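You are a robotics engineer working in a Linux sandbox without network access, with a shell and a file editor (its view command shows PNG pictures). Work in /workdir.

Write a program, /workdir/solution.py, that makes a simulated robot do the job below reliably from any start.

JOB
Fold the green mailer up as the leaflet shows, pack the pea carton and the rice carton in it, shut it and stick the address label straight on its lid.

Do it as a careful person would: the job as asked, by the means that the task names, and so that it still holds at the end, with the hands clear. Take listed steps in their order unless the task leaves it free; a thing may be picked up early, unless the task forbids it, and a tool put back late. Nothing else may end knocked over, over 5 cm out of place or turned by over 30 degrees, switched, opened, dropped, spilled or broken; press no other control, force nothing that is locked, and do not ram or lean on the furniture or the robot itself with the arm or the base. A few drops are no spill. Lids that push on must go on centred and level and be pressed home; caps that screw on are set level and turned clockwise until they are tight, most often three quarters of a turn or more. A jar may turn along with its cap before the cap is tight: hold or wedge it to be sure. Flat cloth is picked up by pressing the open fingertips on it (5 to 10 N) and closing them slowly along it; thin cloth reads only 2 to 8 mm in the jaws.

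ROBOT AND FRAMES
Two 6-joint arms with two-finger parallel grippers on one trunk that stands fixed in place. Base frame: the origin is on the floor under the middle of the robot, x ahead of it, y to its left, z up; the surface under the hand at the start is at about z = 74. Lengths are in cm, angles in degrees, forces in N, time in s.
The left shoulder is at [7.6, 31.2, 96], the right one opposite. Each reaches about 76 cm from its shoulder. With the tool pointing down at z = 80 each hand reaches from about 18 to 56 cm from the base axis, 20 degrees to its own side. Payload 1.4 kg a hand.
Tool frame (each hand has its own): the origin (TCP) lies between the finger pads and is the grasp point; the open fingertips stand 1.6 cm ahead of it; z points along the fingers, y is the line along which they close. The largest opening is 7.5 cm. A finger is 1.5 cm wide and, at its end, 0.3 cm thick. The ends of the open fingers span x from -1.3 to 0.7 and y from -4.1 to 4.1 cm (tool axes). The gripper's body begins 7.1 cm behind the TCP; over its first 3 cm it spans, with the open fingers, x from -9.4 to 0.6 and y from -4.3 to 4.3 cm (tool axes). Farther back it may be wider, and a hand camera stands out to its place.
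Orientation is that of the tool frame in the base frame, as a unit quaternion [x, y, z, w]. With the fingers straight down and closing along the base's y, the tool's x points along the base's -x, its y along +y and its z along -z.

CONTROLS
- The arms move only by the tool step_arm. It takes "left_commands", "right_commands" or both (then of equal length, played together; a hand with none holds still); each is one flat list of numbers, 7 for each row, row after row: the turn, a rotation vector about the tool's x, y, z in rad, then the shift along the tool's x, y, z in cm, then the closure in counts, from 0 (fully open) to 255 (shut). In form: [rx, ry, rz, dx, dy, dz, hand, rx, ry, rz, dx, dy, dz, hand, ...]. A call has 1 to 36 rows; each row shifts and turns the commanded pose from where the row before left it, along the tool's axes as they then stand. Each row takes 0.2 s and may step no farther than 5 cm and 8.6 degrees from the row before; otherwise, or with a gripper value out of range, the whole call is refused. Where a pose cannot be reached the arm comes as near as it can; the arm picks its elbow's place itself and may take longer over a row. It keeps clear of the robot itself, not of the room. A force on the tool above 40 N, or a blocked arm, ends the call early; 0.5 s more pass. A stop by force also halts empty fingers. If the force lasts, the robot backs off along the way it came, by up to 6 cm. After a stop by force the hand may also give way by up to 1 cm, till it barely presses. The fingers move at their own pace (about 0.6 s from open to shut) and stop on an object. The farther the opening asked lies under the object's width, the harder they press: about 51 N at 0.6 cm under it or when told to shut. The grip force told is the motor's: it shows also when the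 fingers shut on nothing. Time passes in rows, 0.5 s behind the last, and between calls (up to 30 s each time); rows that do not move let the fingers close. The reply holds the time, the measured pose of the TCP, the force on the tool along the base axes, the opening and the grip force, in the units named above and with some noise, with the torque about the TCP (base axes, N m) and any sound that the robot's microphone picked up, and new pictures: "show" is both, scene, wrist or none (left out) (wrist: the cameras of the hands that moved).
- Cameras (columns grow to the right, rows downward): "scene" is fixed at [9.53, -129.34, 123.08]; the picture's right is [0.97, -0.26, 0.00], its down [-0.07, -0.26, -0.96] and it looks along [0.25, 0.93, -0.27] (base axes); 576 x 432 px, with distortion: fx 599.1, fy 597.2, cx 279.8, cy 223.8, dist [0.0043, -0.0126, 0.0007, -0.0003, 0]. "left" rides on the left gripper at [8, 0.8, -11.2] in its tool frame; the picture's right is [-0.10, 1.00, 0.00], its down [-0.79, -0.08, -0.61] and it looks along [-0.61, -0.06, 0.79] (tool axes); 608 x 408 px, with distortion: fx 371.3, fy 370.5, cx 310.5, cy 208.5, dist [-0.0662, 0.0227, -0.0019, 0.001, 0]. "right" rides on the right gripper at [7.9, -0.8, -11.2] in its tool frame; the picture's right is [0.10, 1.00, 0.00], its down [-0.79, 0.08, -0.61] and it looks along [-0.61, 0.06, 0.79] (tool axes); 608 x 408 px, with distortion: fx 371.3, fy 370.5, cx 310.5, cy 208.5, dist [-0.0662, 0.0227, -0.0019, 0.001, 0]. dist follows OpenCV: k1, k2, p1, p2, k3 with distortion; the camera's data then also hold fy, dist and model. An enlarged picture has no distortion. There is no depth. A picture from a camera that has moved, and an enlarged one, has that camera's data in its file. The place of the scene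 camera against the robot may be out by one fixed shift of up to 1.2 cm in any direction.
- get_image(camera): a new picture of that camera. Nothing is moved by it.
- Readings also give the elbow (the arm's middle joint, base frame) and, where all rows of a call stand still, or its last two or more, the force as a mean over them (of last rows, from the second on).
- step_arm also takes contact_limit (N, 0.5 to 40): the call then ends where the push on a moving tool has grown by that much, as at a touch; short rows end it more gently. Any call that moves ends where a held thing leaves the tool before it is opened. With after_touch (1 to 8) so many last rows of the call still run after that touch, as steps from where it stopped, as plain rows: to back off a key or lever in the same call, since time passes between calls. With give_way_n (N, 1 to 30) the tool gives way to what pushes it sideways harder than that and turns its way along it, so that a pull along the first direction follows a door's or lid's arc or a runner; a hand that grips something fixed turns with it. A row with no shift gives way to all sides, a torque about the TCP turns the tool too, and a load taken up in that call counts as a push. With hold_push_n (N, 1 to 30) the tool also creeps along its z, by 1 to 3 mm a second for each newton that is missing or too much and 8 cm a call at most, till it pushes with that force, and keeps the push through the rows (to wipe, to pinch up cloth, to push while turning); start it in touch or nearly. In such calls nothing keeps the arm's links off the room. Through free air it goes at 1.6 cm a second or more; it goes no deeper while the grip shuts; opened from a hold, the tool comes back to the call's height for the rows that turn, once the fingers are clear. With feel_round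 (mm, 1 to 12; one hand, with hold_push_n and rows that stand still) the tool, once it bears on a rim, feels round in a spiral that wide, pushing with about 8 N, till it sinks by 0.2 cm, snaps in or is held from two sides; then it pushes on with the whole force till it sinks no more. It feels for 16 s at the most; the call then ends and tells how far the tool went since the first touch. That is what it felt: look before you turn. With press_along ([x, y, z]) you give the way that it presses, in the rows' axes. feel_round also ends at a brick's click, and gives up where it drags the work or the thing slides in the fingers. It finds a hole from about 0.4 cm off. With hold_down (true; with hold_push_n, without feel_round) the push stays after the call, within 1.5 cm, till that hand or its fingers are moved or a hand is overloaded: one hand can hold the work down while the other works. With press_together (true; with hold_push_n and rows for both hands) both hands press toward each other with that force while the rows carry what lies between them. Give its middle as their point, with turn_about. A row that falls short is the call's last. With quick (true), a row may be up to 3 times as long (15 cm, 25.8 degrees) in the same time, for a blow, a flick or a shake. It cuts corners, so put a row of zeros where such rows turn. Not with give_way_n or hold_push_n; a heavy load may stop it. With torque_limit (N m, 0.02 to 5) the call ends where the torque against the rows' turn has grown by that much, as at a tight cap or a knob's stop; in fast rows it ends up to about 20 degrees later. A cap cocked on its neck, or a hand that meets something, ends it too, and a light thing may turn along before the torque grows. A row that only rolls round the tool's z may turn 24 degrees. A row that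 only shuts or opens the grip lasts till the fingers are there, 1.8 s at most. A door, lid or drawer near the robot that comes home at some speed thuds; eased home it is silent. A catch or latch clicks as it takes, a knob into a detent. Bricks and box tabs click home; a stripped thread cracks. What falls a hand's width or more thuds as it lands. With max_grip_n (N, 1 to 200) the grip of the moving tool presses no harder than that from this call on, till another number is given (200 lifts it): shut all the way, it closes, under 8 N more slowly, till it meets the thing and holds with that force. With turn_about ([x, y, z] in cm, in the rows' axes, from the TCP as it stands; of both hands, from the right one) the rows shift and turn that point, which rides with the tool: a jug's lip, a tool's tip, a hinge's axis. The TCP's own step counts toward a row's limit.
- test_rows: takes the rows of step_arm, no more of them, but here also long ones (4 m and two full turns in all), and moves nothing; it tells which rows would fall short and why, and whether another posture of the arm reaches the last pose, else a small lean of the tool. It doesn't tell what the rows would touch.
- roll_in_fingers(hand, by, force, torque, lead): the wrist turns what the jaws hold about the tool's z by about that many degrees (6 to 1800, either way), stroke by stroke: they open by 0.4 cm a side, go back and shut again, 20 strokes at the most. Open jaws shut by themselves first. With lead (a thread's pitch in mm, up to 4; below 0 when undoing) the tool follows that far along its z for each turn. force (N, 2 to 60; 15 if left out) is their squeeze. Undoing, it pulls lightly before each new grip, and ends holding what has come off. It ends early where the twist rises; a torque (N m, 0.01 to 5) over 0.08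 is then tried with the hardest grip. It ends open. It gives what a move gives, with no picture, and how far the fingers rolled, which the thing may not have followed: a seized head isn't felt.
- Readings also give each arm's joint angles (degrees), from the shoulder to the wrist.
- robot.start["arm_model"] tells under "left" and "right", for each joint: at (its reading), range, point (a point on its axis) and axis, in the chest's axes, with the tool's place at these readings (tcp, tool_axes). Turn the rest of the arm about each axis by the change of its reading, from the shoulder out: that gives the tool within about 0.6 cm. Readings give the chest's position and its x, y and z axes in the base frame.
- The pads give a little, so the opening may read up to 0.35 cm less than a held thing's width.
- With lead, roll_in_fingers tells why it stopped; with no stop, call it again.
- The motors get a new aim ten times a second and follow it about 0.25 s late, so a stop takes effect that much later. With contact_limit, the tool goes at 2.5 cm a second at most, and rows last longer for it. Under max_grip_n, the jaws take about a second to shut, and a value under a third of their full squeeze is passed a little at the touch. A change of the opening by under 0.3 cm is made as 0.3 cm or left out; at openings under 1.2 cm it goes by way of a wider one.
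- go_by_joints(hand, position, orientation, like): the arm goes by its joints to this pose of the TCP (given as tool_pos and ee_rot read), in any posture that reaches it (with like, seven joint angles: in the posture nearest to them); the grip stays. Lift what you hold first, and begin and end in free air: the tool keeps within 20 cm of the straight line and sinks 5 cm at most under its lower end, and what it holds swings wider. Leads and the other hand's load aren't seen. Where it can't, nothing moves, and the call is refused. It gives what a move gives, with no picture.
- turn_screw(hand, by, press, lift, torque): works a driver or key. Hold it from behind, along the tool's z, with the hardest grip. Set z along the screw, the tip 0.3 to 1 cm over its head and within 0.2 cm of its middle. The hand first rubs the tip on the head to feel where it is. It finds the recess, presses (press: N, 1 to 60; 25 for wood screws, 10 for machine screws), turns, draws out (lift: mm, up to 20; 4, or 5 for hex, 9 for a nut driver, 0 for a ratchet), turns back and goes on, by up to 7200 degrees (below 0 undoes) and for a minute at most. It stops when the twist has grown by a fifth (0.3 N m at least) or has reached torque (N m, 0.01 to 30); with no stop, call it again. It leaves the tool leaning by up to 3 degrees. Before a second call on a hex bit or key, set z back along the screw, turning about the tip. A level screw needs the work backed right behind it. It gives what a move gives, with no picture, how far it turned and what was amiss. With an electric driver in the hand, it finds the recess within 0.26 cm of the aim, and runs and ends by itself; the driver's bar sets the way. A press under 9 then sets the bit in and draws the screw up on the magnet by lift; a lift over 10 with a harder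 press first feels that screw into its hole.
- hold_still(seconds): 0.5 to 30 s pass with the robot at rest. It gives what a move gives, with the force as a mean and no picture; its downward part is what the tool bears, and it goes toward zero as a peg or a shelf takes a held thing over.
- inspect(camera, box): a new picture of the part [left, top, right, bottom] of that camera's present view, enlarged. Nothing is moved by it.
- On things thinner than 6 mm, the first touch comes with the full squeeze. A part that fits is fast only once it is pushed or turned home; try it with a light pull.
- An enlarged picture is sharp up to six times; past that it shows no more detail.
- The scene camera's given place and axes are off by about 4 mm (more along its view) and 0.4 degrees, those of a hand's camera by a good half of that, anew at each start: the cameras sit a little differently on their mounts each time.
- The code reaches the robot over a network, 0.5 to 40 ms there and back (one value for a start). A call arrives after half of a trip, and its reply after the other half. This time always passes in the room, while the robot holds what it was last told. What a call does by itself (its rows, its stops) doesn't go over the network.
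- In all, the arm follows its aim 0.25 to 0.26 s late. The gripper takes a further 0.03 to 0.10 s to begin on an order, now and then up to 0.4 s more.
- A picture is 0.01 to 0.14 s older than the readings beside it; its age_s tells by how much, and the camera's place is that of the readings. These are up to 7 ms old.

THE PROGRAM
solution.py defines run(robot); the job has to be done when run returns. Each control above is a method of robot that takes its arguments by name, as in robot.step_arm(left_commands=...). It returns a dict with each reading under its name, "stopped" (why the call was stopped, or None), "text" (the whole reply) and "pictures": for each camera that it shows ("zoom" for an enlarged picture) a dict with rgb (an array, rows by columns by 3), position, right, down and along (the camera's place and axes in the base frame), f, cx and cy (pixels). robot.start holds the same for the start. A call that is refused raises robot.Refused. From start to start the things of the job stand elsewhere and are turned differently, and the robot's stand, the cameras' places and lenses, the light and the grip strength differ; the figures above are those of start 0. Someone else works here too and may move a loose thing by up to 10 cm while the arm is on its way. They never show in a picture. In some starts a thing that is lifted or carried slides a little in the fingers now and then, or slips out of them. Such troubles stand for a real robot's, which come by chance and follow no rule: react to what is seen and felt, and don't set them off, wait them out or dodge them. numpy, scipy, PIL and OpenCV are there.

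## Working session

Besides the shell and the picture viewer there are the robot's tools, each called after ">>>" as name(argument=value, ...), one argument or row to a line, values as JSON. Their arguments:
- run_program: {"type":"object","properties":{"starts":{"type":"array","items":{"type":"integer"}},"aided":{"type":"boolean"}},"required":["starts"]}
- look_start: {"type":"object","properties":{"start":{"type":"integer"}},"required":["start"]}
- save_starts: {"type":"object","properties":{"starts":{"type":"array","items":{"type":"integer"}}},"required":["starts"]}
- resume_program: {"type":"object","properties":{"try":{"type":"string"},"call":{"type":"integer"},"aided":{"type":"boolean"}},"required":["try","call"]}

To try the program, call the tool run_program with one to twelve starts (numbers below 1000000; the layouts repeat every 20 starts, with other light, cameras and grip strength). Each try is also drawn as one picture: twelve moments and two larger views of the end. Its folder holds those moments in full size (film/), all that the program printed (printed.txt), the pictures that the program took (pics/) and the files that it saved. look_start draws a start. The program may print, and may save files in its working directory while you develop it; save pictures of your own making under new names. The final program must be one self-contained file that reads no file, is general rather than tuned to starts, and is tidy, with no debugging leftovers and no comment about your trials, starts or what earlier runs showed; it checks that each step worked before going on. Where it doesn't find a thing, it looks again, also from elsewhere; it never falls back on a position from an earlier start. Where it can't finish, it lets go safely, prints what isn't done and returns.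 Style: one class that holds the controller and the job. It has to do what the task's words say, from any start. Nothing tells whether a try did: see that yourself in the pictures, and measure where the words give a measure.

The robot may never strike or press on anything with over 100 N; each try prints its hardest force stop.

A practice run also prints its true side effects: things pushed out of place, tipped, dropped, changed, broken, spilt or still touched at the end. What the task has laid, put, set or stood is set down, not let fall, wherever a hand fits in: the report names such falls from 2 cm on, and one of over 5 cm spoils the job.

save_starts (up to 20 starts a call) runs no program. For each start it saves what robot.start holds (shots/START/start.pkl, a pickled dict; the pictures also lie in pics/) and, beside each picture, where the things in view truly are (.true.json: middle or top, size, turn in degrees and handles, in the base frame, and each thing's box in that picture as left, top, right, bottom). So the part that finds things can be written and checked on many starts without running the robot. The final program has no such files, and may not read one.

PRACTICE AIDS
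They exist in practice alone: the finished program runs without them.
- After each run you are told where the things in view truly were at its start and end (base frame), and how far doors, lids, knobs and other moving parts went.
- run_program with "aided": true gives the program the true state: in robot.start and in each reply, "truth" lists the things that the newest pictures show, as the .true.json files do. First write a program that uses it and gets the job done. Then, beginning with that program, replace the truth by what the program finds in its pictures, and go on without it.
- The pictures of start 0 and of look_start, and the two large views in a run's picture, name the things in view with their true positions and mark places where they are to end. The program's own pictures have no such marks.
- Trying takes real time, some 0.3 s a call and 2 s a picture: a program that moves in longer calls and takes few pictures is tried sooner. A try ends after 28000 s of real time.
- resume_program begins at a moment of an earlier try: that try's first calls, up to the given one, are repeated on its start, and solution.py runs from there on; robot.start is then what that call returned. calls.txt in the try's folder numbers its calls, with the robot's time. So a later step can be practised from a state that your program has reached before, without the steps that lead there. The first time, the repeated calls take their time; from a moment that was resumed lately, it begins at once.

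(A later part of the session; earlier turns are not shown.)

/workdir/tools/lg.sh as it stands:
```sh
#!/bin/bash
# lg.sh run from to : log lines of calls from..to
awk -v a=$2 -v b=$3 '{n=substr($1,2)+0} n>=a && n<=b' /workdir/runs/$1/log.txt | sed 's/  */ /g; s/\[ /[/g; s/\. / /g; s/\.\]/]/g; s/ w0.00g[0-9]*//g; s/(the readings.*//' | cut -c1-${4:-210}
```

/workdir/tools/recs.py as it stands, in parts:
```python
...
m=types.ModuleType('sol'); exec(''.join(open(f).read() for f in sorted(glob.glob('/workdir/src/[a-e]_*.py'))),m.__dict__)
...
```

```bash
cd /workdir; tools/lg.sh 101_start103 308 324 170 | grep -v "park.both"; tools/lg.sh 101_start104 313 316 170; tools/lg.sh 101_start110 313 316 170; tools/lg.sh 101_start113 328 331 170;  tools/lg.sh 101_start115 324 327 170
```

```text
[308] carry_lid R[-4.3 -1.9 5.2] d[0.6 0.1 0.1] F[0 -1 4] w3.86g4 a2 
[309] shut_lid L[-2.7 -6.6 7.5] d[-0.2 -0.3 0 ] F[-1 -2 7] a1 >> lid=79
[310] shut_lid R[-4.1 -24.9 16.8] d[-0.1 0.1 -0.2] F[-6 1 -2] w7.51g0 a0 
[311] shut_lid L[-3.1 -6.8 6.5] d[-0.6 -0.5 0.9] F[-4 -5 28] a3 
[312] shut_lid L[-3.1 -6.5 12.5] d[0.1 0.3 -0.2] F[0 -1 -3] a1 >> tf=99
[316] LOOK True err 0.18 0.01 -0.7 lid=79 tf=96 b=0 || true fw=89 bw=91 lid=78 tf=99 lbe=90 lfe=90 lw=90 lt=89 li=90 lG=91 rbe=90? rfe=90? rw=90 rt=90 ri=89? rG=92 | 41.8
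[316] FAILED shut_lid fw=89 bw=91 lid=78 tf=99 lbe=90 lfe=90 lw=90 lt=89 li=90 lG=91 rbe=90? rfe=90? rw=90 rt=90 ri=89? rG=92 | 41.8 -4.0 1
[316] STEP 14 shut_lid 1 t 667.1 real 1299
[317] shut_lid R[-3 -6.5 7.1] d[-0.5 -0.2 -0.4] F[-4 -3 4] a1 
[318] shut_lid L[-3.8 -24.8 16.8] d[0.2 0.2 -0.2] F[5 1 2] w7.48g0 a0 
[319] shut_lid R[-3.3 -6.8 5.5] d[-0.8 -0.5 -0.1] F[-2 -1 21] a2 >> tf=89 lid=91
[320] shut_lid R[-3.2 -6.5 12.8] d[0.1 0.3 0.1] F[0 -1 -2] a1 
[324] LOOK True err 0.12 -0.09 -0.6 lid=102 tf=94 b=0 || true fw=89 bw=91 lid=91 tf=88 lbe=90? lfe=90? lw=90 lt=89 li=90 lG=91 rbe=90? rfe=90? rw=90 rt=90 ri=89 rG=92 | 4
[324] DONE shut_lid fw=89 bw=91 lid=91 tf=88 lbe=90? lfe=90? lw=90 lt=89 li=90 lG=91 rbe=90? rfe=90? rw=90 rt=90 ri=89 rG=92 | 41.8 -4.0 1
[324] STEP 15 stick_label 0 t 679.2 real 1329
[313] shut_lid L[-2.9 -6.7 7.8] d[-0.4 -0.4 0.3] F[-2 -1 7] a1 
[314] shut_lid R[-3.8 -25.4 17.1] d[0.2 -0.4 0.1] F[-5 2 -2] w7.45g0 a0 
[315] shut_lid L[-3.1 -7 6.9] d[-0.6 -0.7 1.3] F[-4 -6 27] a2 
[316] shut_lid L[-3 -6.9 13 ] d[0.1 0.1 0.3] F[-1 -2 -2] a1 >> tf=98
[313] shut_lid R[-3 -6.4 7.5] d[-0.5 -0.1 0 ] F[-1 -1 6] a1 >> lid=80
[314] shut_lid L[-3.7 -24.8 17 ] d[0.3 0.2 -0 ] F[-5 0 -2] w7.50g0 a0 
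[315] shut_lid R[-3.2 -6.6 6.7] d[-0.7 -0.3 1.1] F[-3 -4 26] a3 
[316] shut_lid R[-3.1 -6.6 12.9] d[0.1 -0 0.2] F[0 0 -2] a1 >> tf=99
[328] shut_lid R[-2.8 -6.6 7.6] d[-0.3 -0.3 0.1] F[-2 -2 6] a1 
[329] shut_lid L[-3.8 -25 16.9] d[0.2 0 -0.1] F[-6 0 -2] w7.49g0 a0 
[330] shut_lid R[-3.1 -6.8 6.9] d[-0.6 -0.5 1.3] F[-4 -5 28] a2 
[331] shut_lid R[-3.1 -6.9 12.9] d[0 -0 0.2] F[0 0 -3] a1 >> tf=98
[324] shut_lid L[-2.9 -6.6 7.9] d[-0.4 -0.3 0.4] F[-3 -2 8] a1 >> lid=78
[325] shut_lid R[-3.8 -25.3 17.5] d[0.2 -0.3 0.5] F[-5 2 -2] w7.50g0 a0 
[326] shut_lid L[-3.4 -6.7 7 ] d[-0.9 -0.4 1.4] F[-4 -6 30] a2 
[327] shut_lid L[-3.6 -6.5 12.8] d[-0.2 0.2 0.1] F[0 -1 -2] a1 >> tf=98
```

```bash
cd /workdir; cat src/c_vis.py; cat tools/devtail.py
```

```text
    # ------------------------------------------------------------------ vision

    def view(self, camera, picture=None):
        """A picture, undistorted and white-balanced as on the flat blank, with its calibrated camera."""
        if picture is None and camera == 'scene':
            picture = self.zoom(self.origin + self.axes @ vec(5, 0, 5), 31)
        elif picture is None:
            picture = self.robot.get_image(camera=camera)['pictures'][camera]
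        lens = np.array([[picture['f'], 0, picture['cx']],
                         [0, picture.get('fy', picture['f']), picture['cy']], [0, 0, 1]], float)
        rgb = picture['rgb']
        if np.any(picture.get('dist', 0)):
            rgb = cv2.undistort(rgb, lens, vec(*picture['dist']))
        rgb = cv2.GaussianBlur(rgb.astype(np.float32), (0, 0), 0.9) + 4
        card = (rgb[..., 1] > 1.2 * rgb[..., 0]) & (rgb[..., 1] > 1.1 * rgb[..., 2])
        if self.edge is None and card.sum() > 4000:
            gain = CARD_COLOUR / np.median(rgb[card], axis=0)
            self.gain[camera] = gain / gain.mean()
        red, green, blue = np.moveaxis(rgb * self.gain[camera].astype(np.float32), -1, 0)
        warmth, light = (red - blue) / (red + blue), (red + green + blue) / 3
        wood = warmth > 0.18
        view = dict(camera=camera, lens=lens, warmth=warmth, greenness=(green - red) / (green + red),
                    blueness=(blue - green) / (blue + green), maps={}, pale=0.155,
                    light=light / np.median(light[wood] if wood.sum() > 4000 else light))
        view.update(self.camera_pose(camera, picture))
        return dict(view, hidden=self.behind_arms(view))

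    def behind_arms(self, view):
        """Where the links of the arms cover the scene camera's picture."""
        mask = np.zeros(view['light'].shape, np.uint8)
        for hand in HANDS if view['camera'] == 'scene' else ():
            joints = self.forward(hand, self.read_joints(hand))[2]
            pixels = self.project(view, joints).astype(np.int32)
            thickness = 10 * view['lens'][0, 0] / np.linalg.norm(joints[2] - view['place'])
            cv2.polylines(mask, [pixels], False, 1, int(thickness))
        return mask > 0

    def zoom(self, point, radius):
        """An enlarged picture of the scene camera's view round a point."""
        scene, way = self.scene, point - self.scene['position']
        scale = scene['f'] / max(way @ scene['along'], 30)
        height, width = scene['rgb'].shape[:2]
        half = vec(1, height / width) * min(radius * scale, width / 2)
        middle = vec(scene['cx'], scene['cy']) + scale * vec(way @ scene['right'], way @ scene['down'])
        middle = np.clip(middle, half, vec(width, height) - half)
        box = [int(value) for value in (*(middle - half), *(middle + half))]
        return self.robot.inspect(camera='scene', box=box)['pictures']['zoom']

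    def camera_pose(self, camera, picture):
        """The camera's true pose, and how a shift and a turn of it depend on the calibration."""
        place = vec(*picture['position'])
        axes = Rotation.from_matrix(np.array([picture['right'], picture['down'], picture['along']]).T).as_matrix()
        slot, jacobian = SLOT[camera], np.zeros((6, len(SPREAD)))
        if camera == 'scene':
            error = self.calibration[slot:slot + 6]
            jacobian[:, slot:slot + 6] = np.eye(6)
            place = place + error[:3]
            return dict(place=place, axes=spin(error[3:]) @ axes, pivot=place, jacobian=jacobian,
                        noise=np.repeat([0.05, 0.02], 3))
        (read_place, read_axes), (tcp, tool) = self.read_pose(camera), self.pose(camera)
        mount = self.calibration[slot + 6:slot + 12]
        place = tcp + tool @ (read_axes.T @ (place - read_place) + mount[:3])
        jacobian[:, slot:slot + 6] = self.slopes(camera, self.read_joints(camera))
        jacobian[:3, slot:slot + 6] -= self.slopes(camera, HOME)[:3]
        jacobian[:3, slot + 12:slot + 15] = np.eye(3)
        jacobian[:3, slot + 6:slot + 9] = jacobian[3:, slot + 9:slot + 12] = tool
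        jacobian[:3, slot + 9:slot + 12] = np.radians(np.cross(tool.T, tcp - place)).T
        return dict(place=place, axes=tool @ spin(mount[3:]) @ read_axes.T @ axes, pivot=tcp, jacobian=jacobian,
                    noise=np.repeat([0.1, 0.25], 3))

    @staticmethod
    def colours(view, kind):
        """Maps of a view: above 0 on the thing's colour; and 1 on it, -1 beside it, 0 where it may be hidden."""
        if kind not in view['maps']:
            warmth, light, greenness = view['warmth'], view['light'], view['greenness']
            if kind == 'mailer':
                inside = np.minimum(greenness - 0.04, -2 * view['blueness'] - 0.04)
            elif kind == 'rice':
                inside = np.minimum(warmth - 0.35, greenness + 0.14)
            elif kind == 'pea':
                inside = np.min([view['pale'] - warmth, warmth, (light - 0.8) / 4, 0.05 - greenness], axis=0)
            else:
                inside = np.minimum(0.09 - warmth, (light - 1.1) / 6)
            if kind != 'mailer':
                inside = cv2.morphologyEx(cv2.medianBlur(inside, 3), cv2.MORPH_CLOSE, np.ones((13, 13), np.uint8))
            clear = (warmth > view['pale'] + 0.01) | (light > 0.95) | (kind == 'label')
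            if kind != 'mailer':
                clear |= greenness > 0.1
            view['maps'][kind] = inside, np.where(inside > 0, 1, -1.0 * (clear & ~view['hidden'])).astype(np.float32)
        return view['maps'][kind]

    @staticmethod
    def project(view, points, error=np.zeros(6)):
        """Pixels of points, for the camera shifted and turned about its pivot by error."""
        turned = spin(error[3:])
        place = view['pivot'] + error[:3] + turned @ (view['place'] - view['pivot'])
        seen = (points - place) @ (turned @ view['axes'] @ view['lens'].T)
        return np.clip(seen[..., :2] / np.maximum(seen[..., 2:], 1e-3), -3000, 3000)

    @staticmethod
    def sample(image, pixels, outside=0.0):
        pixels = pixels.astype(np.float32)
        return cv2.remap(image, pixels[..., 0], pixels[..., 1], cv2.INTER_LINEAR,
                         borderMode=cv2.BORDER_CONSTANT, borderValue=outside)

    @staticmethod
    def faces(kind, state):
        """The flat faces of a thing as (axes, origin, face)."""
        axes = rz(state['yaw']) @ ry(state.get('pitch', 0)) @ rx(state.get('roll', 0))
        origin = vec(state['x'], state['y'], TABLE + state['z'])
        if kind == 'label':
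            return [(axes, origin, LABEL_FACE), (axes @ ry(state.get('bend', 0)), origin, LABEL_END)]
        if kind != 'mailer':
            return [(axes @ turned, origin + axes @ offset, flat) for turned, offset, flat in CARTON_FACES]
        placed = {None: (axes, origin)}
        for name, (parent, point, axis, _) in PANELS.items():
            axes, origin = placed[parent]
            folded = turn(axis, state.get(name, 0))
            placed[name] = axes @ folded, origin + axes @ (point - folded @ point)
        return [(*placed[name], panel[3]) for name, panel in PANELS.items()]

    def silhouette(self, view, faces, error=np.zeros(6)):
        mask = np.zeros(view['light'].shape, np.uint8)
        for axes, origin, (corners, _, _) in faces:
            pixels = self.project(view, corners @ axes.T + origin, error)
            cv2.fillPoly(mask, [(8 * pixels).astype(np.int32)], 1, shift=3)
        return mask

    def cover(self, views, kind, state):
        """Areas in cm2 of the thing (of a carton, its top) that have its colour, and that clearly have not."""
        faces, areas = self.faces(kind, state)[:1 if kind in ('pea', 'rice') else None], np.zeros(2)
        middle = vec(self.mailer['x'], self.mailer['y'], TABLE) if kind == 'mailer' else faces[0][1]
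        for view in views:
            evidence = self.colours(view, kind)[1][self.silhouette(view, faces) > 0]
            scale = np.linalg.norm(middle - view['place']) / view['lens'][0, 0]
            areas += scale ** 2 * vec((evidence > 0).sum(), (evidence < 0).sum())
        return areas

    def locate(self, views, state, span, swing):
        """Try the mailer at all places within span and all turns within swing; give the best."""
        faces, centre = self.faces('mailer', state), vec(state['x'], state['y'], 0)
        points = np.vstack([(0.8 * flat[1] + 0.2 * flat[0].mean(0)) @ axes.T + origin for axes, origin, flat in faces])
        points = points[::1 + len(points) // 160] - centre
        steps = np.arange(-span, span + 0.1, 1.5)
        shifts = np.array([(x, y, 0) for x in steps for y in steps])
        best = []
        for angle in np.arange(-swing, swing + 0.1, 6):
            tried = (points @ rz(angle).T + centre)[None] + shifts[:, None]
            score = -0.003 * np.linalg.norm(shifts, axis=1)
            for view in views:
                score += self.sample(self.colours(view, 'mailer')[1], self.project(view, tried)).mean(1)
            x, y, _ = centre + shifts[score.argmax()]
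            best.append(dict(state, x=x, y=y, yaw=state['yaw'] + angle))
        return max(best, key=lambda tried: self.cover(views, 'mailer', tried) @ (1, -1))

    def patches(self, view, kind, z):
        """Small patches of a carton's or the label's colour on the table, as states; the largest first."""
        xs = np.arange(self.edge + 2, self.edge + 42, 0.25)
        ys = np.arange(-70, -12, 0.25) if kind == 'label' else np.arange(5, 68, 0.25)
        grid = np.stack([*np.meshgrid(xs, ys), np.full((len(ys), len(xs)), TABLE + z + 0.7 * (kind != 'label'))], -1)
        evidence = self.sample(self.colours(view, kind)[1], self.project(view, grid))
        solid = cv2.morphologyEx(np.uint8(evidence > 0), cv2.MORPH_OPEN, np.ones((5, 5)))
        count, parts = cv2.connectedComponents(solid)
        patches = []
        for part in (np.uint8(parts == index) for index in range(1, count)):
            ring = evidence[cv2.dilate(part, np.ones((13, 13))) > cv2.dilate(part, np.ones((5, 5)))]
            if 8 < part.sum() / 16 < 130 and part.sum() == part[1:-1, 1:-1].sum() and (ring < 0).mean() > 0.4:
                centre, size, yaw = cv2.minAreaRect(np.float32(grid[part > 0][:, :2]))
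                yaw = (yaw + 45) % 90 - 45 if kind == 'label' else yaw + 90 * (size[1] > size[0])
                x, y, _ = vec(*centre, 0) - rz(yaw) @ vec(1.55 * (kind == 'label'), 0, 0)
                patches.append((int(part.sum()), dict(x=x, y=y, z=z, yaw=yaw)))
        return [state for _, state in sorted(patches, key=lambda patch: -patch[0])]

    def edge_offsets(self, view, kind, faces, error, reach):
        """For each rim point on the outline: how far out, in cm, the picture shows the thing's edge."""
        sides = [np.sign((view['place'] - origin) @ axes[:, 2]) for axes, origin, _ in faces]
        skin = 0.15 * (kind == 'mailer')

        def rim(placed):
            return np.vstack([flat[1] @ axes.T + origin + skin * side * axes[:, 2]
                              for (axes, origin, flat), side in zip(placed, sides)])

        points = rim(faces)
        pixels = self.project(view, points, error)
        along = np.vstack([side * flat[2] @ axes.T for (axes, _, flat), side in zip(faces, sides)])
        along = self.project(view, points + 0.05 * along, error) - pixels
        normals = along[:, ::-1] * (-1, 1) / (np.linalg.norm(along, axis=1, keepdims=True) + 1e-9)
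        scale = view['lens'][0, 0] / np.linalg.norm(points - view['place'], axis=1)

        def outward(image, distances, outside=0.0):
            return self.sample(image, pixels[:, None] + normals[:, None] * distances[..., None], outside)

        mask = self.silhouette(view, faces, error).astype(np.float32)
        on_outline = (outward(mask, 1.5 + scale[:, None] * vec(0.15, 0.45), 1.0) < 0.3).all(1)
        inside, evidence = self.colours(view, kind)
        distances = np.maximum(reach * scale, 5)[:, None] * np.linspace(-1, 1, 41)
        margin = np.maximum(0.2 * scale, 2.5)[:, None]
        level = outward(inside, distances)
        edge = ((level[:, :-1] > 0) & (level[:, 1:] <= 0) & (outward(evidence, distances - margin)[:, :-1] > 0.9)
                & (outward(evidence, distances + margin)[:, 1:] < -0.9))
        each, nearest = np.arange(len(points)), np.where(edge, np.abs(distances[:, :-1]), 1e9).argmin(1)
        share = level[each, nearest] / (level[each, nearest] - level[each, nearest + 1] + 1e-9)
        offsets = (distances[each, nearest] + share * (distances[:, 1] - distances[:, 0])) / scale
        seen = on_outline & edge[each, nearest]

        def moved(placed, camera_error):
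            return (((self.project(view, rim(placed), camera_error) - pixels) * normals).sum(1) / scale)[seen]

        return offsets[seen], moved

    def fit(self, views, kind, state, free, learn=False):
        """Fit the thing's outline to the views. free: the numbers of its state that may change -> their spread.

        Gives the new state, the spread that is left in those numbers and how many rim points agree.
        With learn, what the views tell about the cameras and the arms goes into the calibration.
        """
        names, count = list(free), len(free)
        jacobian = np.vstack([view['jacobian'] for view in views])
        cameras = jacobian @ self.covariance @ jacobian.T + np.diag(np.hstack([view['noise'] for view in views]) ** 2)
        prior = np.diag(np.r_[1 / vec(*free.values()) ** 2, np.zeros(len(cameras))])
        prior[count:, count:] = np.linalg.inv(cameras)
        start = np.r_[[state.get(name, 0) for name in names], np.zeros(len(cameras))]
        values, nudge = start.copy(), 0.05
        for reach in (5, 5, 4, 3) * learn + (2.5, 2, 1.5, 1, 0.7, 0.5, 0.4, 0.4):
            state = dict(state, **dict(zip(names, values)))
            faces = self.faces(kind, state)
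            nudged = [self.faces(kind, dict(state, **{name: state[name] + nudge})) for name in names]
            normal, gradient, agreeing = prior.copy(), prior @ (start - values), 0
            for index, view in enumerate(views):
                slot = slice(count + 6 * index, count + 6 * index + 6)
                offsets, moved = self.edge_offsets(view, kind, faces, values[slot], reach)
                slopes = np.zeros((len(values), len(offsets)))
                slopes[:count] = [moved(placed, values[slot]) / nudge for placed in nudged]
                slopes[slot] = [moved(faces, values[slot] + nudge * unit) / nudge for unit in np.eye(6)]
                weights = 1 / (1 + (offsets / (0.3 * reach)) ** 2) / (0.1 + 0.3 * reach) ** 2
                normal += (slopes * weights) @ slopes.T
                gradient += slopes @ (weights * offsets)
                agreeing += (np.abs(offsets) < 0.2).sum()
            values = values + np.linalg.solve(normal, gradient)
        left = np.linalg.inv(normal)
        if learn and agreeing > 120:
            gain = self.covariance @ jacobian.T @ prior[count:, count:]
< truncated lines 243-280 >
... creases that the present step may have changed.

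        Where it isn't seen, look again from higher up. A blank that has rocked back is tipped down again.
        Gives the views.
        """
        self.mailer.update(expected)
        self.park()
        for higher in (None, via((-8, -16, 26), lean(0, 0, 20), 7.5), via((2, -22, 28), lean(10, 0, 60), 7.5), None):
            if higher:
                self.both([higher, dict(higher, rows=3)])
            views = [self.view(camera) for camera in SLOT]
            if not self.see_mailer(views, self.loose, *((21, 60) if higher else ())):
                continue
            if self.mailer['base'] < 5:
                return views
            pressing = lean(10, 20, 80)
            self.move(right=[via((1.5, -18.5, 9), pressing), via((1.5, -18.5, 0.3), pressing, rows=12),
                             via((1.5, -18.5, 0.3), pressing, rows=3, force=(0, 0, -3)),
                             via((1.5, -18.5, 3), pressing, rows=4)])
            self.park()
        raise RuntimeError('the mailer is not to be seen')

    def glance(self):
        """Measure the mailer from where the hands are; keep its last pose if it is hidden."""
        self.see_mailer([self.view(self.work), self.view('scene')], {}, 3, 6)

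    def see_thing(self, views, kind, guess, least=18):
        """A carton or the label near the guess, if at least so many points of its rim show; else None."""
        for view in views if kind == 'pea' else ():
            # Glare pales the wood, so the limit is set halfway between the carton and what lies round it.
            mask = self.silhouette(view, self.faces(kind, guess))
            ring = cv2.dilate(mask, np.ones((41, 41))) > mask
            if mask.any() and ring.any():
                middle = (np.median(view['warmth'][mask > 0]) + np.median(view['warmth'][ring])) / 2
                view.update(pale=np.clip(middle, 0.1, 0.155), maps={})
        state, doubt, agreeing = self.fit(views, kind, guess, dict(x=3, y=3, yaw=15, z=0.1))
        coloured, missing = self.cover(views, kind, state)
        sure = agreeing >= least and max(doubt['x'], doubt['y']) < 0.5
        return state if sure and coloured > 20 and missing < 0.25 * coloured else None

    def look_down_at(self, hand, x, y, z):
        """A view from this hand of a place on the table. The arm keeps away from the table's ends."""
        choices = []
        for yaw in range(0, 91, 30):
            self.set_frame(dict(x=x, y=y, yaw=yaw if hand == 'left' else -yaw))
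            for back in (4.5, 9, 15):
                point = self.in_base(hand, via((-back, 0, 19.5 + z), lean(1.2 * (back - 4.5)), 7.5))
                miss, joints = self.shortfall(hand, point)
                choices.append((miss + 0.005 * yaw + 0.1 * back + max(0, 0.9 - joints[2]) * 3
                                + 0.3 * max(0, abs(point['place'][1]) - 42), point))
        point = min(choices, key=lambda choice: choice[0])[1]
        self.move(**{hand: [point, dict(point, rows=4)]})
        return self.view(hand)

    def find(self, kind):
        """Look for a carton or the label: where it was last seen, then all over its side of the table."""
        hand, side, z = ('right', -1, FEEDER_TOP) if kind == 'label' else ('left', 1, 0.9 + CARTON[2] / 2)
        places = [(self.edge + ahead, side * y) for ahead, y in ((15, 38), (27, 34), (7, 36), (18, 50), (20, 20))]
        places[:0] = [(self.found[name]['x'], self.found[name]['y']) for name in (kind, 'pea' * (kind == 'rice'))
                      if name in self.found]
        for x, y in places:
            for _ in range(2):
                view = self.look_down_at(hand, x, y, z)
                patches = self.patches(view, kind, z)
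                for patch in patches:
                    state = self.see_thing([view], kind, patch, 28)
                    if state:
                        self.found[kind] = state
                        return state
                if not patches:
                    break
                x, y = patches[0]['x'], np.clip(patches[0]['y'], -56, 52)
        raise RuntimeError(f'the {kind} is not to be seen')

    def find_table_edge(self, views):
        """The x of the table's front edge, where the warm wood ends."""
        xs = np.arange(12, 44, 0.25)
        grid = np.array([[(x, y, TABLE) for y in np.arange(-36, 37, 1.5)] for x in xs])
        steps = []
        for view in views:
            pixels = self.project(view, grid)
            warmth = self.sample(view['warmth'], pixels, np.nan)
            card = self.sample(view['greenness'], pixels) > 0
            gripper = (self.sample(view['light'], pixels) < 0.8) & (warmth < 0.15) & (pixels[..., 1] > 150)
            warmth[card | gripper] = np.nan
            steps.append(np.clip(warmth[6:] - warmth[:-6], -0.1, 0.1))
        steps = np.hstack(steps)
        score = np.nansum(steps, 1) / (np.isfinite(steps).sum(1) + 20)
        if score.max() < 0.025:
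            return xs[0]
        return float(np.median(xs[3:-3][score > 0.8 * score.max()]))

import pickle, time, traceback
np.set_printoptions(precision=2, suppress=True, linewidth=200)
SHORT = {'front wall': 'front', 'back wall': 'back', 'tuck flap': 'flap', 'outer wall': 'wall', 'wall top': 'top', 'inner wall': 'inner', 'lid wing': 'wing'}
def abbr(n): return {'front': 'fw', 'back': 'bw', 'lid': 'lid', 'flap': 'tf'}.get(n) or ''.join(w[0] for w in n.replace('wing', 'G').split())
class Spy:
    def __init__(s, robot): s.r = robot; s.start = robot.start; s.Refused = robot.Refused; s.n = 0; s.T = {}; s.fresh = set(); s.take(robot.start); s.pic = None; s.trace = False
    def take(s, r):
        for t in r.get('truth') or []: s.T[t['name']] = t; s.fresh.add(t['name'])
    def __getattr__(s, name):
        def call(**k):
            if name == 'step_arm' and s.trace: k['show'] = 'scene'
            r = getattr(s.r, name)(**k); s.n += 1
            if name == 'step_arm' and s.trace: s.fresh = set(); s.take(r)
            elif name in ('get_image', 'inspect'): s.take(r); s.pic = list(r['pictures'].values())[0]
            else: s.fresh = set()
            if r.get('stopped'): s.log('   STOP', r['stopped'][:130])
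            if name == 'test_rows': print('TEST', r['text'][:150], file=open('tests.txt', 'a'))
            return r
        return call
class Dev(MailerJob):
    SNAP = set(); SPLIT = set(); TRACE = set(); told = {}
    def __init__(s, robot):
        s.snaps = []; s.logf = open('log.txt', 'w'); s.nrec = 0; s.depth = 0; s.stepname = 'survey'; s.last_views = []; s.t0 = time.time(); s.rec = open('rec.pkl', 'wb')
        spy = Spy(robot); spy.log = lambda *a: print(f'[{spy.n}]', *a, file=s.logf, flush=True); pickle.dump({k: v for k, v in robot.start.items() if k != 'truth'}, open('start.pkl', 'wb'))
        if 'left_tool_pos' not in robot.start or 'pictures' not in robot.start or 'scene' not in robot.start['pictures']:
            r = spy.hold_still(seconds=0.5); p = spy.get_image(camera='scene'); spy.start = dict(robot.start, **{k: v for k, v in r.items() if k not in ('pictures', 'arm_model')}); spy.start['pictures'] = p['pictures']
        super().__init__(spy)
    def log(s, *a): print(f'[{s.robot.n}]', *a, file=s.logf, flush=True)
    def truth(s):
        T = s.robot.T; o = {}
        if 'green mailer' not in T: return None
        m = T['green mailer']; o = dict(x=m['centre'][0], y=m['centre'][1], yaw=(m['yaw'] + 270) % 360 - 180, tilt=m.get('tilt', 0))
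        for n, t in T.items():
            if 'now' in t and n.startswith('green mailer '):
                k = n[13:]
                for a, b in SHORT.items(): k = k.replace(a, b)
                o[k] = t['now']; o[k + '?'] = n not in s.robot.fresh
        return o
    def angles(s):
        t = s.truth()
        return ' '.join(f"{abbr(k)}={t[k]:.0f}{'?' * t[k + '?']}" for k in PANELS if k in t and abs(t[k]) > 2.5) + f" | {t['x']} {t['y']} {t['yaw']:.0f}" if t else ''
    def view(s, camera, picture=None):
        v = super().view(camera, picture); p = picture or s.robot.pic; v['rgb'] = p['rgb']
        v['rec'] = dict(camera=camera, pic={k: x for k, x in p.items() if k != 'rgb'}, jpg=cv2.imencode('.jpg', p['rgb'][..., ::-1], [1, 96])[1], reading={k: x for k, x in s.reading.items() if k.startswith(('left_', 'right_'))}, force={h: s.aim[h]['force'] for h in HANDS})
        return v
    def record(s, what, views, **k):
        pickle.dump(dict(what=what, step=s.stepname, n=s.robot.n, views=[v['rec'] for v in views], T=dict(s.robot.T), truth=s.truth(), cal=s.calibration, cov=s.covariance, gain=dict(s.gain), **k), s.rec); s.rec.flush()
    def see_mailer(s, views, angles, *a, **k):
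        before = dict(s.mailer); s.record('mailer', views, angles=angles, a=a, k=k, before=before); ok = super().see_mailer(views, angles, *a, **k); t = s.truth(); m = s.mailer
        e = f"err {m['x'] - t['x']:.2f} {m['y'] - t['y']:.2f} {m['yaw'] - t['yaw']:.1f}" if t else f"at {m['x']:.1f} {m['y']:.1f} {m['yaw']:.1f}"
        s.log('LOOK', ok, e, ' '.join(f"{abbr(n)}={m.get(n, 0):.0f}" for n in [*angles, 'base']), '|| true', s.angles())
        if not k.get('learn'): s.shot(views[-1]['rgb'], s.stepname)
        return ok
    def see_thing(s, views, kind, guess, *a):
        r = super().see_thing(views, kind, guess, *a); s.record('thing', views, kind=kind, guess=guess, a=a); s.thing(kind, r); return r
    def thing(s, kind, r):
        t = s.robot.T.get({'label': 'address label'}.get(kind, kind + ' carton'))
        if r and t:
            c = vec(r['x'], r['y'], TABLE + r['z']) + (kind == 'label') * (rz(r['yaw']) @ ry(r.get('pitch', 0)) @ vec(1.55, 0, 0))
            s.log('THING', kind, 'err', c - t['centre'], round((r['yaw'] - t['yaw'] - 90 * (kind == 'label') + 90) % 180 - 90, 1), 'true', t['centre'], t['yaw'], t.get('tilt'), {k: round(r[k], 1) for k in ('pitch', 'roll', 'bend') if k in r})
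        else: s.log('THING', kind, r and {k: round(float(x), 1) for k, x in r.items()}, t and t['centre'])
    def fit(s, views, kind, state, free, learn=False):
        r = super().fit(views, kind, state, free, learn)
        if 'pitch' in free: s.record('held', views, kind=kind, guess=state, free=free); s.thing(kind, r[0]); s.log('  doubt', {k: round(x, 2) for k, x in r[1].items()}, r[2]); s.shot(views[0 if kind == 'label' else 1]['rgb'], 'held')
        return r
    def find_table_edge(s, views): x = super().find_table_edge(views); s.record('edge', views); s.log('EDGE', x); return x
    def news(s):
        t = s.truth(); o = []
        if not t: return ''
        for k, v in t.items():
            if k[-1] != '?' and abs(v - s.told.get(k, 0)) >= (0.3 if k in 'xy' else 2 if k == 'yaw' else 4): s.told[k] = v; o.append(f"{k if k in ('x', 'y', 'yaw', 'tilt') else abbr(k)}={v:.{int(k in 'xy')}f}")
        for k in ('pea carton', 'rice carton', 'address label', 'label feeder'):
            c = s.robot.T.get(k, {}).get('centre')
            if c and np.linalg.norm(vec(*c) - s.told.setdefault(k, c)) > 0.6: s.told[k] = c; o.append(f"{k[:4]}{c}{s.robot.T[k]['yaw']}/{s.robot.T[k].get('tilt', '')}")
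        return '>> ' + ' '.join(o) if o else ''
    def move(s, work=(), other=(), tag=None, **k):
        fr = traceback.extract_stack(limit=3); outer = tag is None; tag = tag or (fr[-2].name if fr[-2].name not in ('both', 'press') else fr[-3].name + '.' + fr[-2].name)
        s.robot.trace = tag not in ('park.both',) and (s.TRACE is True or s.stepname.split()[0] in s.TRACE)
        if outer and tag in s.SPLIT and not any(h in k for h in HANDS):
            for i in range(max(len(work), len(other))): s.move(work[i:i + 1], other[i:i + 1], tag=tag, **k); s.snap(tag)
            return
        try: super().move(work, other, **k)
        finally:
            hs = [h for h in HANDS if k.get(h) or (work and h == s.work) or (other and h == s.other)]
            def one(h):
                want = s.local(h, s.aim[h]['place'] + s.aim[h]['axes'] @ s.aim[h]['offset']); F = s.local(h, s.origin + s.reading[h + '_wrist_force'])
                return f"{h[0].upper()}{np.round(s.tip(h), 1)} d{np.round(s.tip(h) - want, 1)} F{np.round(F).astype(int)} w{s.width(h):.2f}g{s.reading[h + '_grasp_force']:.0f} a{np.degrees(np.linalg.norm(rotvec(s.pose(h)[1] @ s.aim[h]['axes'].T))):.0f}"
            extra = [l[:110] for l in s.reading['text'].split('\n') if any(w in l for w in ('reach', 'short', 'heard', 'stopped', 'thud'))]
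            s.log(' ', tag, *[one(h) for h in hs], *extra, s.news())
            if tag in s.SNAP: s.snap(tag)
    def snap(s, tag, size=20, camera='scene'):
        if camera == 'scene': s.zoom(s.origin + s.axes @ vec(0, 0, 5), size)
        else: s.robot.get_image(camera=camera)
        s.shot(s.robot.pic['rgb'], tag); n = s.news(); n and s.log('    ', n)
    def shot(s, im, tag):
        im = cv2.resize(im, (384, 280), interpolation=cv2.INTER_AREA); im = (255 * (im / 255.) ** 0.75).astype('u1'); cv2.putText(im, f'{s.robot.n} {tag}', (5, 18), 0, 0.6, (255, 255, 0), 2)
        s.snaps.append(im); k = (len(s.snaps) - 1) // 20; ims = s.snaps[20 * k:]; ims = ims + [im * 0] * (-len(ims) % 5)
        cv2.imwrite(f'sheet{k}.jpg', np.vstack([np.hstack(ims[i:i + 5]) for i in range(0, len(ims), 5)])[..., ::-1])
    def state(s): return dict(calibration=s.calibration.round(3).tolist(), spread=s.covariance.round(5).tolist(), gain={k: v.round(3).tolist() for k, v in s.gain.items()}, mailer={k: round(float(v), 2) for k, v in s.mailer.items()}, found={n: {k: round(float(v), 2) for k, v in f.items()} for n, f in s.found.items()}, edge=s.edge, work=s.work)
    def restore(s, d):
        s.calibration = vec(*d['calibration']); s.covariance = np.array(d['spread']) + 1e-4 * np.eye(len(SPREAD)); s.gain = {k: vec(*v) for k, v in d['gain'].items()}; s.mailer = d['mailer']; s.found = d['found']; s.edge = d['edge']; s.use(d['work']); s.set_frame(s.mailer)
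        for h in HANDS: s.restart(h)
        s.resync()
    def succeeds(s, step, arguments, attempt):
        s.stepname = step.__name__ + ''.join(' ' + str(a)[0] for a in arguments[:1]); k = [(b, c) for a, b, c, d in MailerJob.steps(s)].index((step, arguments))
        if attempt == 0 and k == 0: s.log('CAL', s.calibration, '\n sd', np.sqrt(np.diag(s.covariance)))
        pickle.dump(dict(n=s.robot.n, k=k, attempt=attempt, state=s.state()), open(f'state{k}_{attempt}.pkl', 'wb')); s.log('STEP', k, s.stepname, attempt, 't', s.reading['clock'], 'real', round(time.time() - s.t0))
        try: ok = step(*arguments, attempt)
        except (RuntimeError, s.robot.Refused) as e:
            s.log('RAISED', str(e)[:200]); s.snap('raised'); ok = False; s.retreat(); s.look()
        s.log('DONE' if ok else 'FAILED', s.stepname, s.angles())
        if not ok: print('FAILED', s.stepname, attempt, s.robot.n)
        return ok
    FIRST, LAST, TRIES = 0, 99, 9
    def steps(s): return [(a, b, c, min(d, s.TRIES + 2 * (b == s.place_blank))) for a, b, c, d in super().steps()[s.FIRST:s.LAST + 1]]
```

```bash
cd /workdir; sed -n 243,281p src/c_vis.py; cat tools/recs.py; python3 - <<'E'
import pickle,glob
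for s in (100,103,104,107,110,111,113,115,117,118):
    d=pickle.load(open(f'runs/101_start{s}/state14_0.pkl','rb')); m=d['state']['mailer']; n=d['n']
    R=[]
    f=open(f'runs/101_start{s}/rec.pkl','rb')
    while True:
        try: r=pickle.load(f)
        except EOFError: break
        if r['n']<=n: t=r['truth']
    print(s,n,{k:round(m.get(k,0),1) for k in ('back','lid','flap')},{k:t.get(k) for k in ('back','lid','flap')}, round(m['x']-t['x'],2))
E
```

```text
            self.calibration = self.calibration + gain @ values[count:]
            self.covariance = self.covariance - gain @ (cameras - left[count:, count:]) @ gain.T
        return dict(state, **dict(zip(names, values))), dict(zip(names, np.sqrt(np.diag(left)))), agreeing

    def see_mailer(self, views, angles, span=12, swing=30, learn=False):
        """Update the mailer's pose, and the creases in angles (name -> least and greatest angle)."""
        if self.mailer.get('right inner', 0) > 60:
            contents = [(rz(self.mailer['yaw']), vec(self.mailer['x'], self.mailer['y'], TABLE + z), CONTENTS_FACE)
                        for z in (0.3, 3.1, LID_TOP)]
            for view in views:
                evidence = self.colours(view, 'mailer')[1]
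                evidence[(self.silhouette(view, contents) > 0) & (evidence < 0)] = 0

        def score(state):
            return self.cover(views, 'mailer', state) @ (1, -1)

        guesses = [dict(self.mailer, base=0)]
        if 5 < self.mailer.get('back', 0) < 60:
            guesses.append(dict(self.mailer, base=self.mailer['back']))
        moved = max((self.locate(views, guess, span, swing) for guess in guesses), key=score)
        state = max(guesses, key=score)
        if np.hypot(moved['x'] - state['x'], moved['y'] - state['y']) > 2 or abs(moved['yaw'] - state['yaw']) > 7:
            state = max(state, moved, key=score)
        for name in 2 * list(angles):
            tried = np.r_[state.get(name, 0), np.arange(angles[name][0], angles[name][1] + 1, 10)]
            state[name] = max(tried, key=lambda angle: score(dict(state, **{name: angle}))
                              - 0.04 * abs(angle - self.mailer.get(name, 0)))
        free = dict(x=5, y=5, yaw=10, **dict.fromkeys([*angles, *['base', 'back'] * bool(state['base'])], 10))
        state, _, agreeing = self.fit(views, 'mailer', state, free, learn)
        green, missing = self.cover(views, 'mailer', state)
        if agreeing <= 120 if learn else agreeing < 40 or missing > 0.4 * green:
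            return False
        self.mailer = dict(state, yaw=(state['yaw'] + 180) % 360 - 180)
        self.set_frame(self.mailer)
        return True

    def look(self, **expected):
        """Park the hands and measure the mailer, with the creases that the present step may have changed.

import sys,pickle,glob,types,re,os; sys.path.insert(0,'/workdir/tools')
import numpy as np, cv2
np.set_printoptions(precision=2,suppress=True,linewidth=200)
m=types.ModuleType('sol'); exec(''.join(open(f).read() for f in sorted(glob.glob('/workdir/src/[a-e]_*.py'))),m.__dict__)
def recs(run):
    o=[]; f=open(f'/workdir/runs/{run}/rec.pkl','rb')
    while 1:
        try: o.append(pickle.load(f))
        except EOFError: return o
class R0: 
    class Refused(Exception): pass
def job(run):
    r=R0(); p=f'/workdir/runs/{run}/start.pkl'
    r.start=pickle.load(open(p if os.path.exists(p) else f"/workdir/shots/{int(run.split('start')[1])%20}/start.pkl",'rb')); j=m.MailerJob(r); return j
def img(v): return cv2.imdecode(v['jpg'],1)[...,::-1]
def views(j,r,cal=True):
    if cal: j.edge=24 if r['step']!='survey' else None; j.calibration=r['cal'].copy(); j.covariance=r['cov'].copy(); j.gain=dict(r['gain'])
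    o=[]
    for v in r['views']:
        j.reading=dict(j.reading,**v['reading']); w=j.view(v['camera'],dict(v['pic'],rgb=img(v))); w['rgb']=img(v); o.append(w)
    return o
def und(v,rec):
    p=rec['pic']; im=img(rec)
    return cv2.undistort(im,v['lens'],np.array(p['dist'],float)) if np.any(p.get('dist',0)) else im.copy()
def draw(j,v,rec,kind,state,col=(255,0,255),im=None):
    im=und(v,rec) if im is None else im
    for a,o,f in j.faces(kind,state): cv2.polylines(im,[j.project(v,f[0]@a.T+o).astype('i4')],True,col,1)
    return im
def sheet(ims,path,cols=3,size=(456,306)):
    ims=[cv2.resize(np.ascontiguousarray(i),size,interpolation=cv2.INTER_AREA) for i in ims]; ims+=[ims[0]*0]*(-len(ims)%cols)
    cv2.imwrite(path,np.vstack([np.hstack(ims[i:i+cols]) for i in range(0,len(ims),cols)])[...,::-1])
100 301 {'back': 90.0, 'lid': 2.1, 'flap': 60.3} {'back': 89.8, 'lid': -0.1, 'flap': 52.1} 0.02
103 295 {'back': 90.0, 'lid': 0.7, 'flap': 52.9} {'back': 89.9, 'lid': -0.6, 'flap': 54.7} 0.09
104 300 {'back': 90.0, 'lid': -2.9, 'flap': 54.1} {'back': 89.3, 'lid': -0.2, 'flap': 56.6} 0.09
107 327 {'back': 90.0, 'lid': -0.3, 'flap': 60.4} {'back': 89.3, 'lid': 0.1, 'flap': 54.5} 0.15
110 300 {'back': 90.0, 'lid': -2.3, 'flap': 56.1} {'back': 89.2, 'lid': -1.1, 'flap': 57.1} 0.06
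111 306 {'back': 90.0, 'lid': 0.9, 'flap': 54.2} {'back': 89.1, 'lid': -0.6, 'flap': 54.3} 0.13
113 314 {'back': 90.0, 'lid': -0.4, 'flap': 59.9} {'back': 90.0, 'lid': -1.3, 'flap': 56.5} 0.07
115 309 {'back': 90.0, 'lid': -1.1, 'flap': 43.5} {'back': 89.5, 'lid': -0.3, 'flap': 55.4} 0.18
117 300 {'back': 90.0, 'lid': 0.6, 'flap': 79.8} {'back': 89.2, 'lid': -0.4, 'flap': 54.9} 0.03
118 328 {'back': 90.0, 'lid': -3.8, 'flap': 61.8} {'back': 89.2, 'lid': -0.9, 'flap': 57.6} 0.07
```

```bash
cd /workdir; f(){ sed 's/ pea \[.*//; s/ rice\[.*//; s/[lr][bf]e=[0-9?]* //g; s/[lr][wti]=[0-9?]* //g' | grep -v "park.both\|hold_carton \|STEP\|see_wings [LR]"; }; tools/lg.sh 101_start106 245 306 260 | f | cut -c1-170; echo; tools/lg.sh 101_start116 272 326 260 | f | cut -c1-190
```

```text
[245] crease_wings L[4.1 -10.1 12.2] d[-0.2 -0 -0.3] F[-2 -2 3] w0.20g51 a0 R[4.3 -10 12.3] d[0 0 -0.2] F[2 1 -2] w0.20g51 a0 
[246] crease_wings.both L[0.3 -12.5 16.3] d[-0.2 0 -0.2] F[3 3 -2] w4.01g0 a1 R[0.5 -12.4 16.4] d[-0.1 0.1 -0.1] F[1 1 -2] w4.01g0 a1 
[250] LOOK True err 0.00 -0.13 -0.0 lG=60 rG=55 b=0 || true fw=89? bw=90? lG=53 rG=54 | 40.7 -0.7 1
[250] DONE crease_wings fw=89? bw=90? lG=53 rG=54 | 40.7 -0.7 1
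[252] hold_carton.press L[-2.2 -3.3 4.9] d[-0.2 0.1 -0.2] F[0 0 3] a1 
[253] hold_carton.press L[-2.5 -3.3 3.3] d[-0.5 0.1 0.2] F[-4 -3 20] a0 
[254] fold_wing R[4.9 -5.8 13.1] d[-0 0.5 0.4] F[-3 -2 0] w1.19g1 a1 
[256] fold_wing R[2.9 -15.4 12.6] d[-0.1 0 -0.1] F[-7 3 1] w5.30g0 a0 
[257] fold_wing L[-2.4 -3.3 12.5] d[-0.1 0 -0.1] F[0 1 -2] a1 
[261] LOOK True err 0.15 0.03 0.3 b=0 || true fw=89? bw=90? lG=53 rG=93 | 40.7 -0.8 1
[263] LOOK True err 0.01 0.15 -0.3 lid=-3 lG=54 rG=93 b=0 || true fw=89 bw=90? lG=53 rG=93 | 40.7 -0.8 1
[264] DONE fold_wing r fw=89? bw=90? lG=53? rG=93? | 40.7 -0.8 1
[266] hold_carton.press R[-2 -3.3 4.9] d[0 0.1 -0.2] F[0 0 1] a0 
[267] hold_carton.press R[-2.2 -3.5 3.1] d[-0.2 -0.1 0 ] F[-1 -2 22] a1 
[268] fold_wing L[4.8 -6 12.9] d[-0.1 0.3 0.2] F[-6 -2 0] w1.16g1 a1 
[270] fold_wing L[3 -15.5 12.6] d[0 -0 -0.1] F[0 1 0] w5.30g0 a0 
[271] fold_wing R[-2 -3.2 12.7] d[0.1 0.2 0.1] F[0 0 -2] a1 
[275] LOOK True err 0.06 -0.18 0.1 b=0 || true fw=89? bw=90? lG=73 rG=93 | 40.7 -0.7 1
[277] LOOK True err 0.13 -0.52 0.8 lid=-3 lG=72 rG=94 b=0 || true fw=90 bw=90? lG=73 rG=93 | 40.7 -0.7 1
[278] FAILED fold_wing l fw=90? bw=90? lG=73? rG=93? | 40.7 -0.7 1
[280] hold_carton.press R[-2.2 -3.2 4.9] d[-0.2 0.2 -0.2] F[1 0 2] a0 
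[281] hold_carton.press R[-2.3 -3.4 3.1] d[-0.3 0 0 ] F[-1 -2 20] a1 
[282] fold_wing L[4.6 -5.8 13 ] d[-0.3 0.5 0.3] F[-4 -2 0] w1.39g1 a2 
[284] fold_wing L[2.8 -15.5 12.5] d[-0.1 -0.1 -0.2] F[-6 2 0] w5.24g0 a0 
[285] fold_wing R[-1.9 -3.2 12.6] d[0.2 0.2 -0 ] F[1 1 -1] a1 
[289] LOOK True err 0.09 -0.15 0.1 b=0 || true fw=90? bw=90? lG=78 rG=93 | 40.7 -0.7 1
[291] LOOK True err -0.01 -0.51 0.9 lid=-4 lG=77 rG=95 b=0 || true fw=90 bw=90? lG=78 rG=93 | 40.7 -0.7 1
[292] FAILED fold_wing l fw=90? bw=90? lG=78? rG=93? | 40.7 -0.7 1
[294] hold_carton.press R[-2 -3.3 5.1] d[-0 0.1 -0 ] F[0 0 3] a0 
[295] hold_carton.press R[-2.2 -3.6 3.1] d[-0.2 -0.2 0 ] F[0 -2 20] a1 
[296] fold_wing L[4.8 -5.4 13.1] d[-0.1 0.9 0.4] F[-6 -1 0] w1.63g0 a2 
[298] fold_wing L[2.8 -15.5 12.5] d[-0.1 -0 -0.2] F[-6 3 0] w5.30g0 a1 
[299] fold_wing R[-2.1 -3.3 12.7] d[0 0.2 0.1] F[0 -1 -4] a0 
[303] LOOK True err 0.04 -0.23 0.6 b=0 || true fw=90? bw=90? lG=78 rG=93 | 40.8 -0.7 0
[305] LOOK True err -0.08 -0.54 1.6 lid=-4 lG=77 rG=95 b=0 || true fw=90 bw=90? lG=78 rG=93 | 40.8 -0.7 0
[306] FAILED fold_wing l fw=90? bw=90? lG=78? rG=93? | 40.8 -0.7 0

[274] LOOK True err 0.15 -0.03 0.3 b=0 || true fw=89? bw=89? lid=9? | 41.3 -4.0 1
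[275] DONE pack r fw=89? bw=89? lid=9? | 41.3 -4.0 1
[276] crease_wings.both L[6.1 -11.3 12.4] d[-0 0 -0.1] F[-1 0 2] w0.21g54 a0 R[6.1 -11.3 12.5] d[-0 0 0] F[0 0 1] w0.21g54 a0 >>
[277] crease_wings.both L[4.2 -9.9 12.4] d[-0.1 0.1 -0.1] F[-3 -4 0] w0.21g54 a0 R[4.3 -9.8 12.5] d[0 0.1 0 ] F[1 -1 2] w0.21g54 a1 
[278] crease_wings L[4.5 -10 12.5] d[0.2 0 0 ] F[5 4 -1] w0.21g54 a1 R[4.3 -10 12.5] d[0 0 0] F[3 1 1] w0.21g54 a0 
[279] crease_wings L[4.5 -10 12.4] d[0.2 -0 -0.1] F[1 0 2] w0.21g54 a0 R[4.5 -10 12.6] d[0.2 0 0.1] F[3 2 -2] w0.21g54 a0 
[280] crease_wings.both L[0.6 -12.3 16.7] d[0.1 0.2 0.2] F[4 2 0] w4.03g0 a1 R[0.7 -12.5 16.8] d[0.1 0 0.2] F[3 2 0] w4.03g0 a0 
[284] LOOK True err 0.12 -0.10 0.6 lG=75 rG=77 b=0 || true fw=89? bw=89? lid=9? lG=54 rG=52 | 41.6 -3.9 0
[284] DONE crease_wings fw=89? bw=89? lid=9? lG=54 rG=52 | 41.6 -3.9 0
[286] hold_carton.press L[-1.9 -3.1 5.2] d[0.1 0.3 0.1] F[1 0 3] a1 
[287] hold_carton.press L[-2.6 -3.2 2.9] d[-0.6 0.2 -0.2] F[-1 -2 16] a1 
[288] fold_wing R[5.5 -6 13.2] d[0.6 0.3 0.5] F[-5 0 0] w1.36g0 a2 
[290] fold_wing R[3.1 -15.5 12.8] d[0.1 -0 0.1] F[-5 3 0] w5.25g0 a0 
[291] fold_wing L[-2.1 -3.6 12.7] d[0.2 -0 0.1] F[-1 -2 -3] a1 
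[295] LOOK True err 0.11 0.02 -0.1 b=0 || true fw=89? bw=89? lid=9? lG=52 rG=53 | 42.2 -3.4 4
[297] LOOK True err -0.03 0.23 0.0 lid=13 lG=54 rG=52 b=0 || true fw=89 bw=89? lid=12 lG=52 rG=53 | 42.2 -3.4 4
[298] FAILED fold_wing r fw=89? bw=89? lid=12? lG=52? rG=53? | 42.2 -3.4 4
[300] hold_carton.press L[-1.9 -3.2 5.3] d[0.1 0.2 0.2] F[-3 -3 2] a0 
[301] hold_carton.press L[-2.5 -3.2 2.9] d[-0.5 0.2 -0.2] F[0 -1 17] a1 
[302] fold_wing R[5.4 -5.7 13.5] d[0.5 0.7 0.8] F[-5 0 1] w1.44g0 a2 
[304] fold_wing R[3 -15.6 12.8] d[0 -0.1 0.1] F[-9 5 0] w5.32g0 a0 
[305] fold_wing L[-2.1 -3.6 12.6] d[0.1 -0.1 0 ] F[0 -2 -3] a1 
[309] LOOK True err 0.06 -0.05 0.5 b=0 || true fw=89? bw=89? lid=12? lG=50 rG=53 | 42.6 -2.9 7
[311] LOOK True err 0.00 0.10 0.1 lid=13 lG=51 rG=52 b=0 || true fw=90 bw=89? lid=12 lG=50 rG=53 | 42.6 -2.9 7
[312] FAILED fold_wing r fw=90? bw=89? lid=12? lG=50? rG=53? | 42.6 -2.9 7
[314] hold_carton.press L[-2 -3.1 5.3] d[0 0.3 0.2] F[0 0 2] a1 
[315] hold_carton.press L[-2.5 -3.3 2.9] d[-0.5 0.1 -0.2] F[-1 0 15] a1 
[316] fold_wing R[5.6 -5.9 13.2] d[0.6 0.4 0.5] F[-9 1 0] w1.54g0 a3 
[318] fold_wing R[3.1 -15.5 12.9] d[0.1 -0.1 0.2] F[-8 3 -1] w5.21g0 a1 
[319] fold_wing L[-2.1 -3.6 12.5] d[0.2 -0 -0.1] F[0 3 -2] a1 
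[323] LOOK True err 0.12 0.01 -0.0 b=0 || true fw=90? bw=89? lid=12? lG=48 rG=53 | 43.0 -2.4 11
[325] LOOK True err 0.05 0.19 -0.5 lid=13 lG=50 rG=53 b=0 || true fw=90 bw=89? lid=13 lG=48 rG=53 | 43.0 -2.4 11
[326] FAILED fold_wing r fw=90? bw=89? lid=13? lG=48? rG=53? | 43.0 -2.4 11
```

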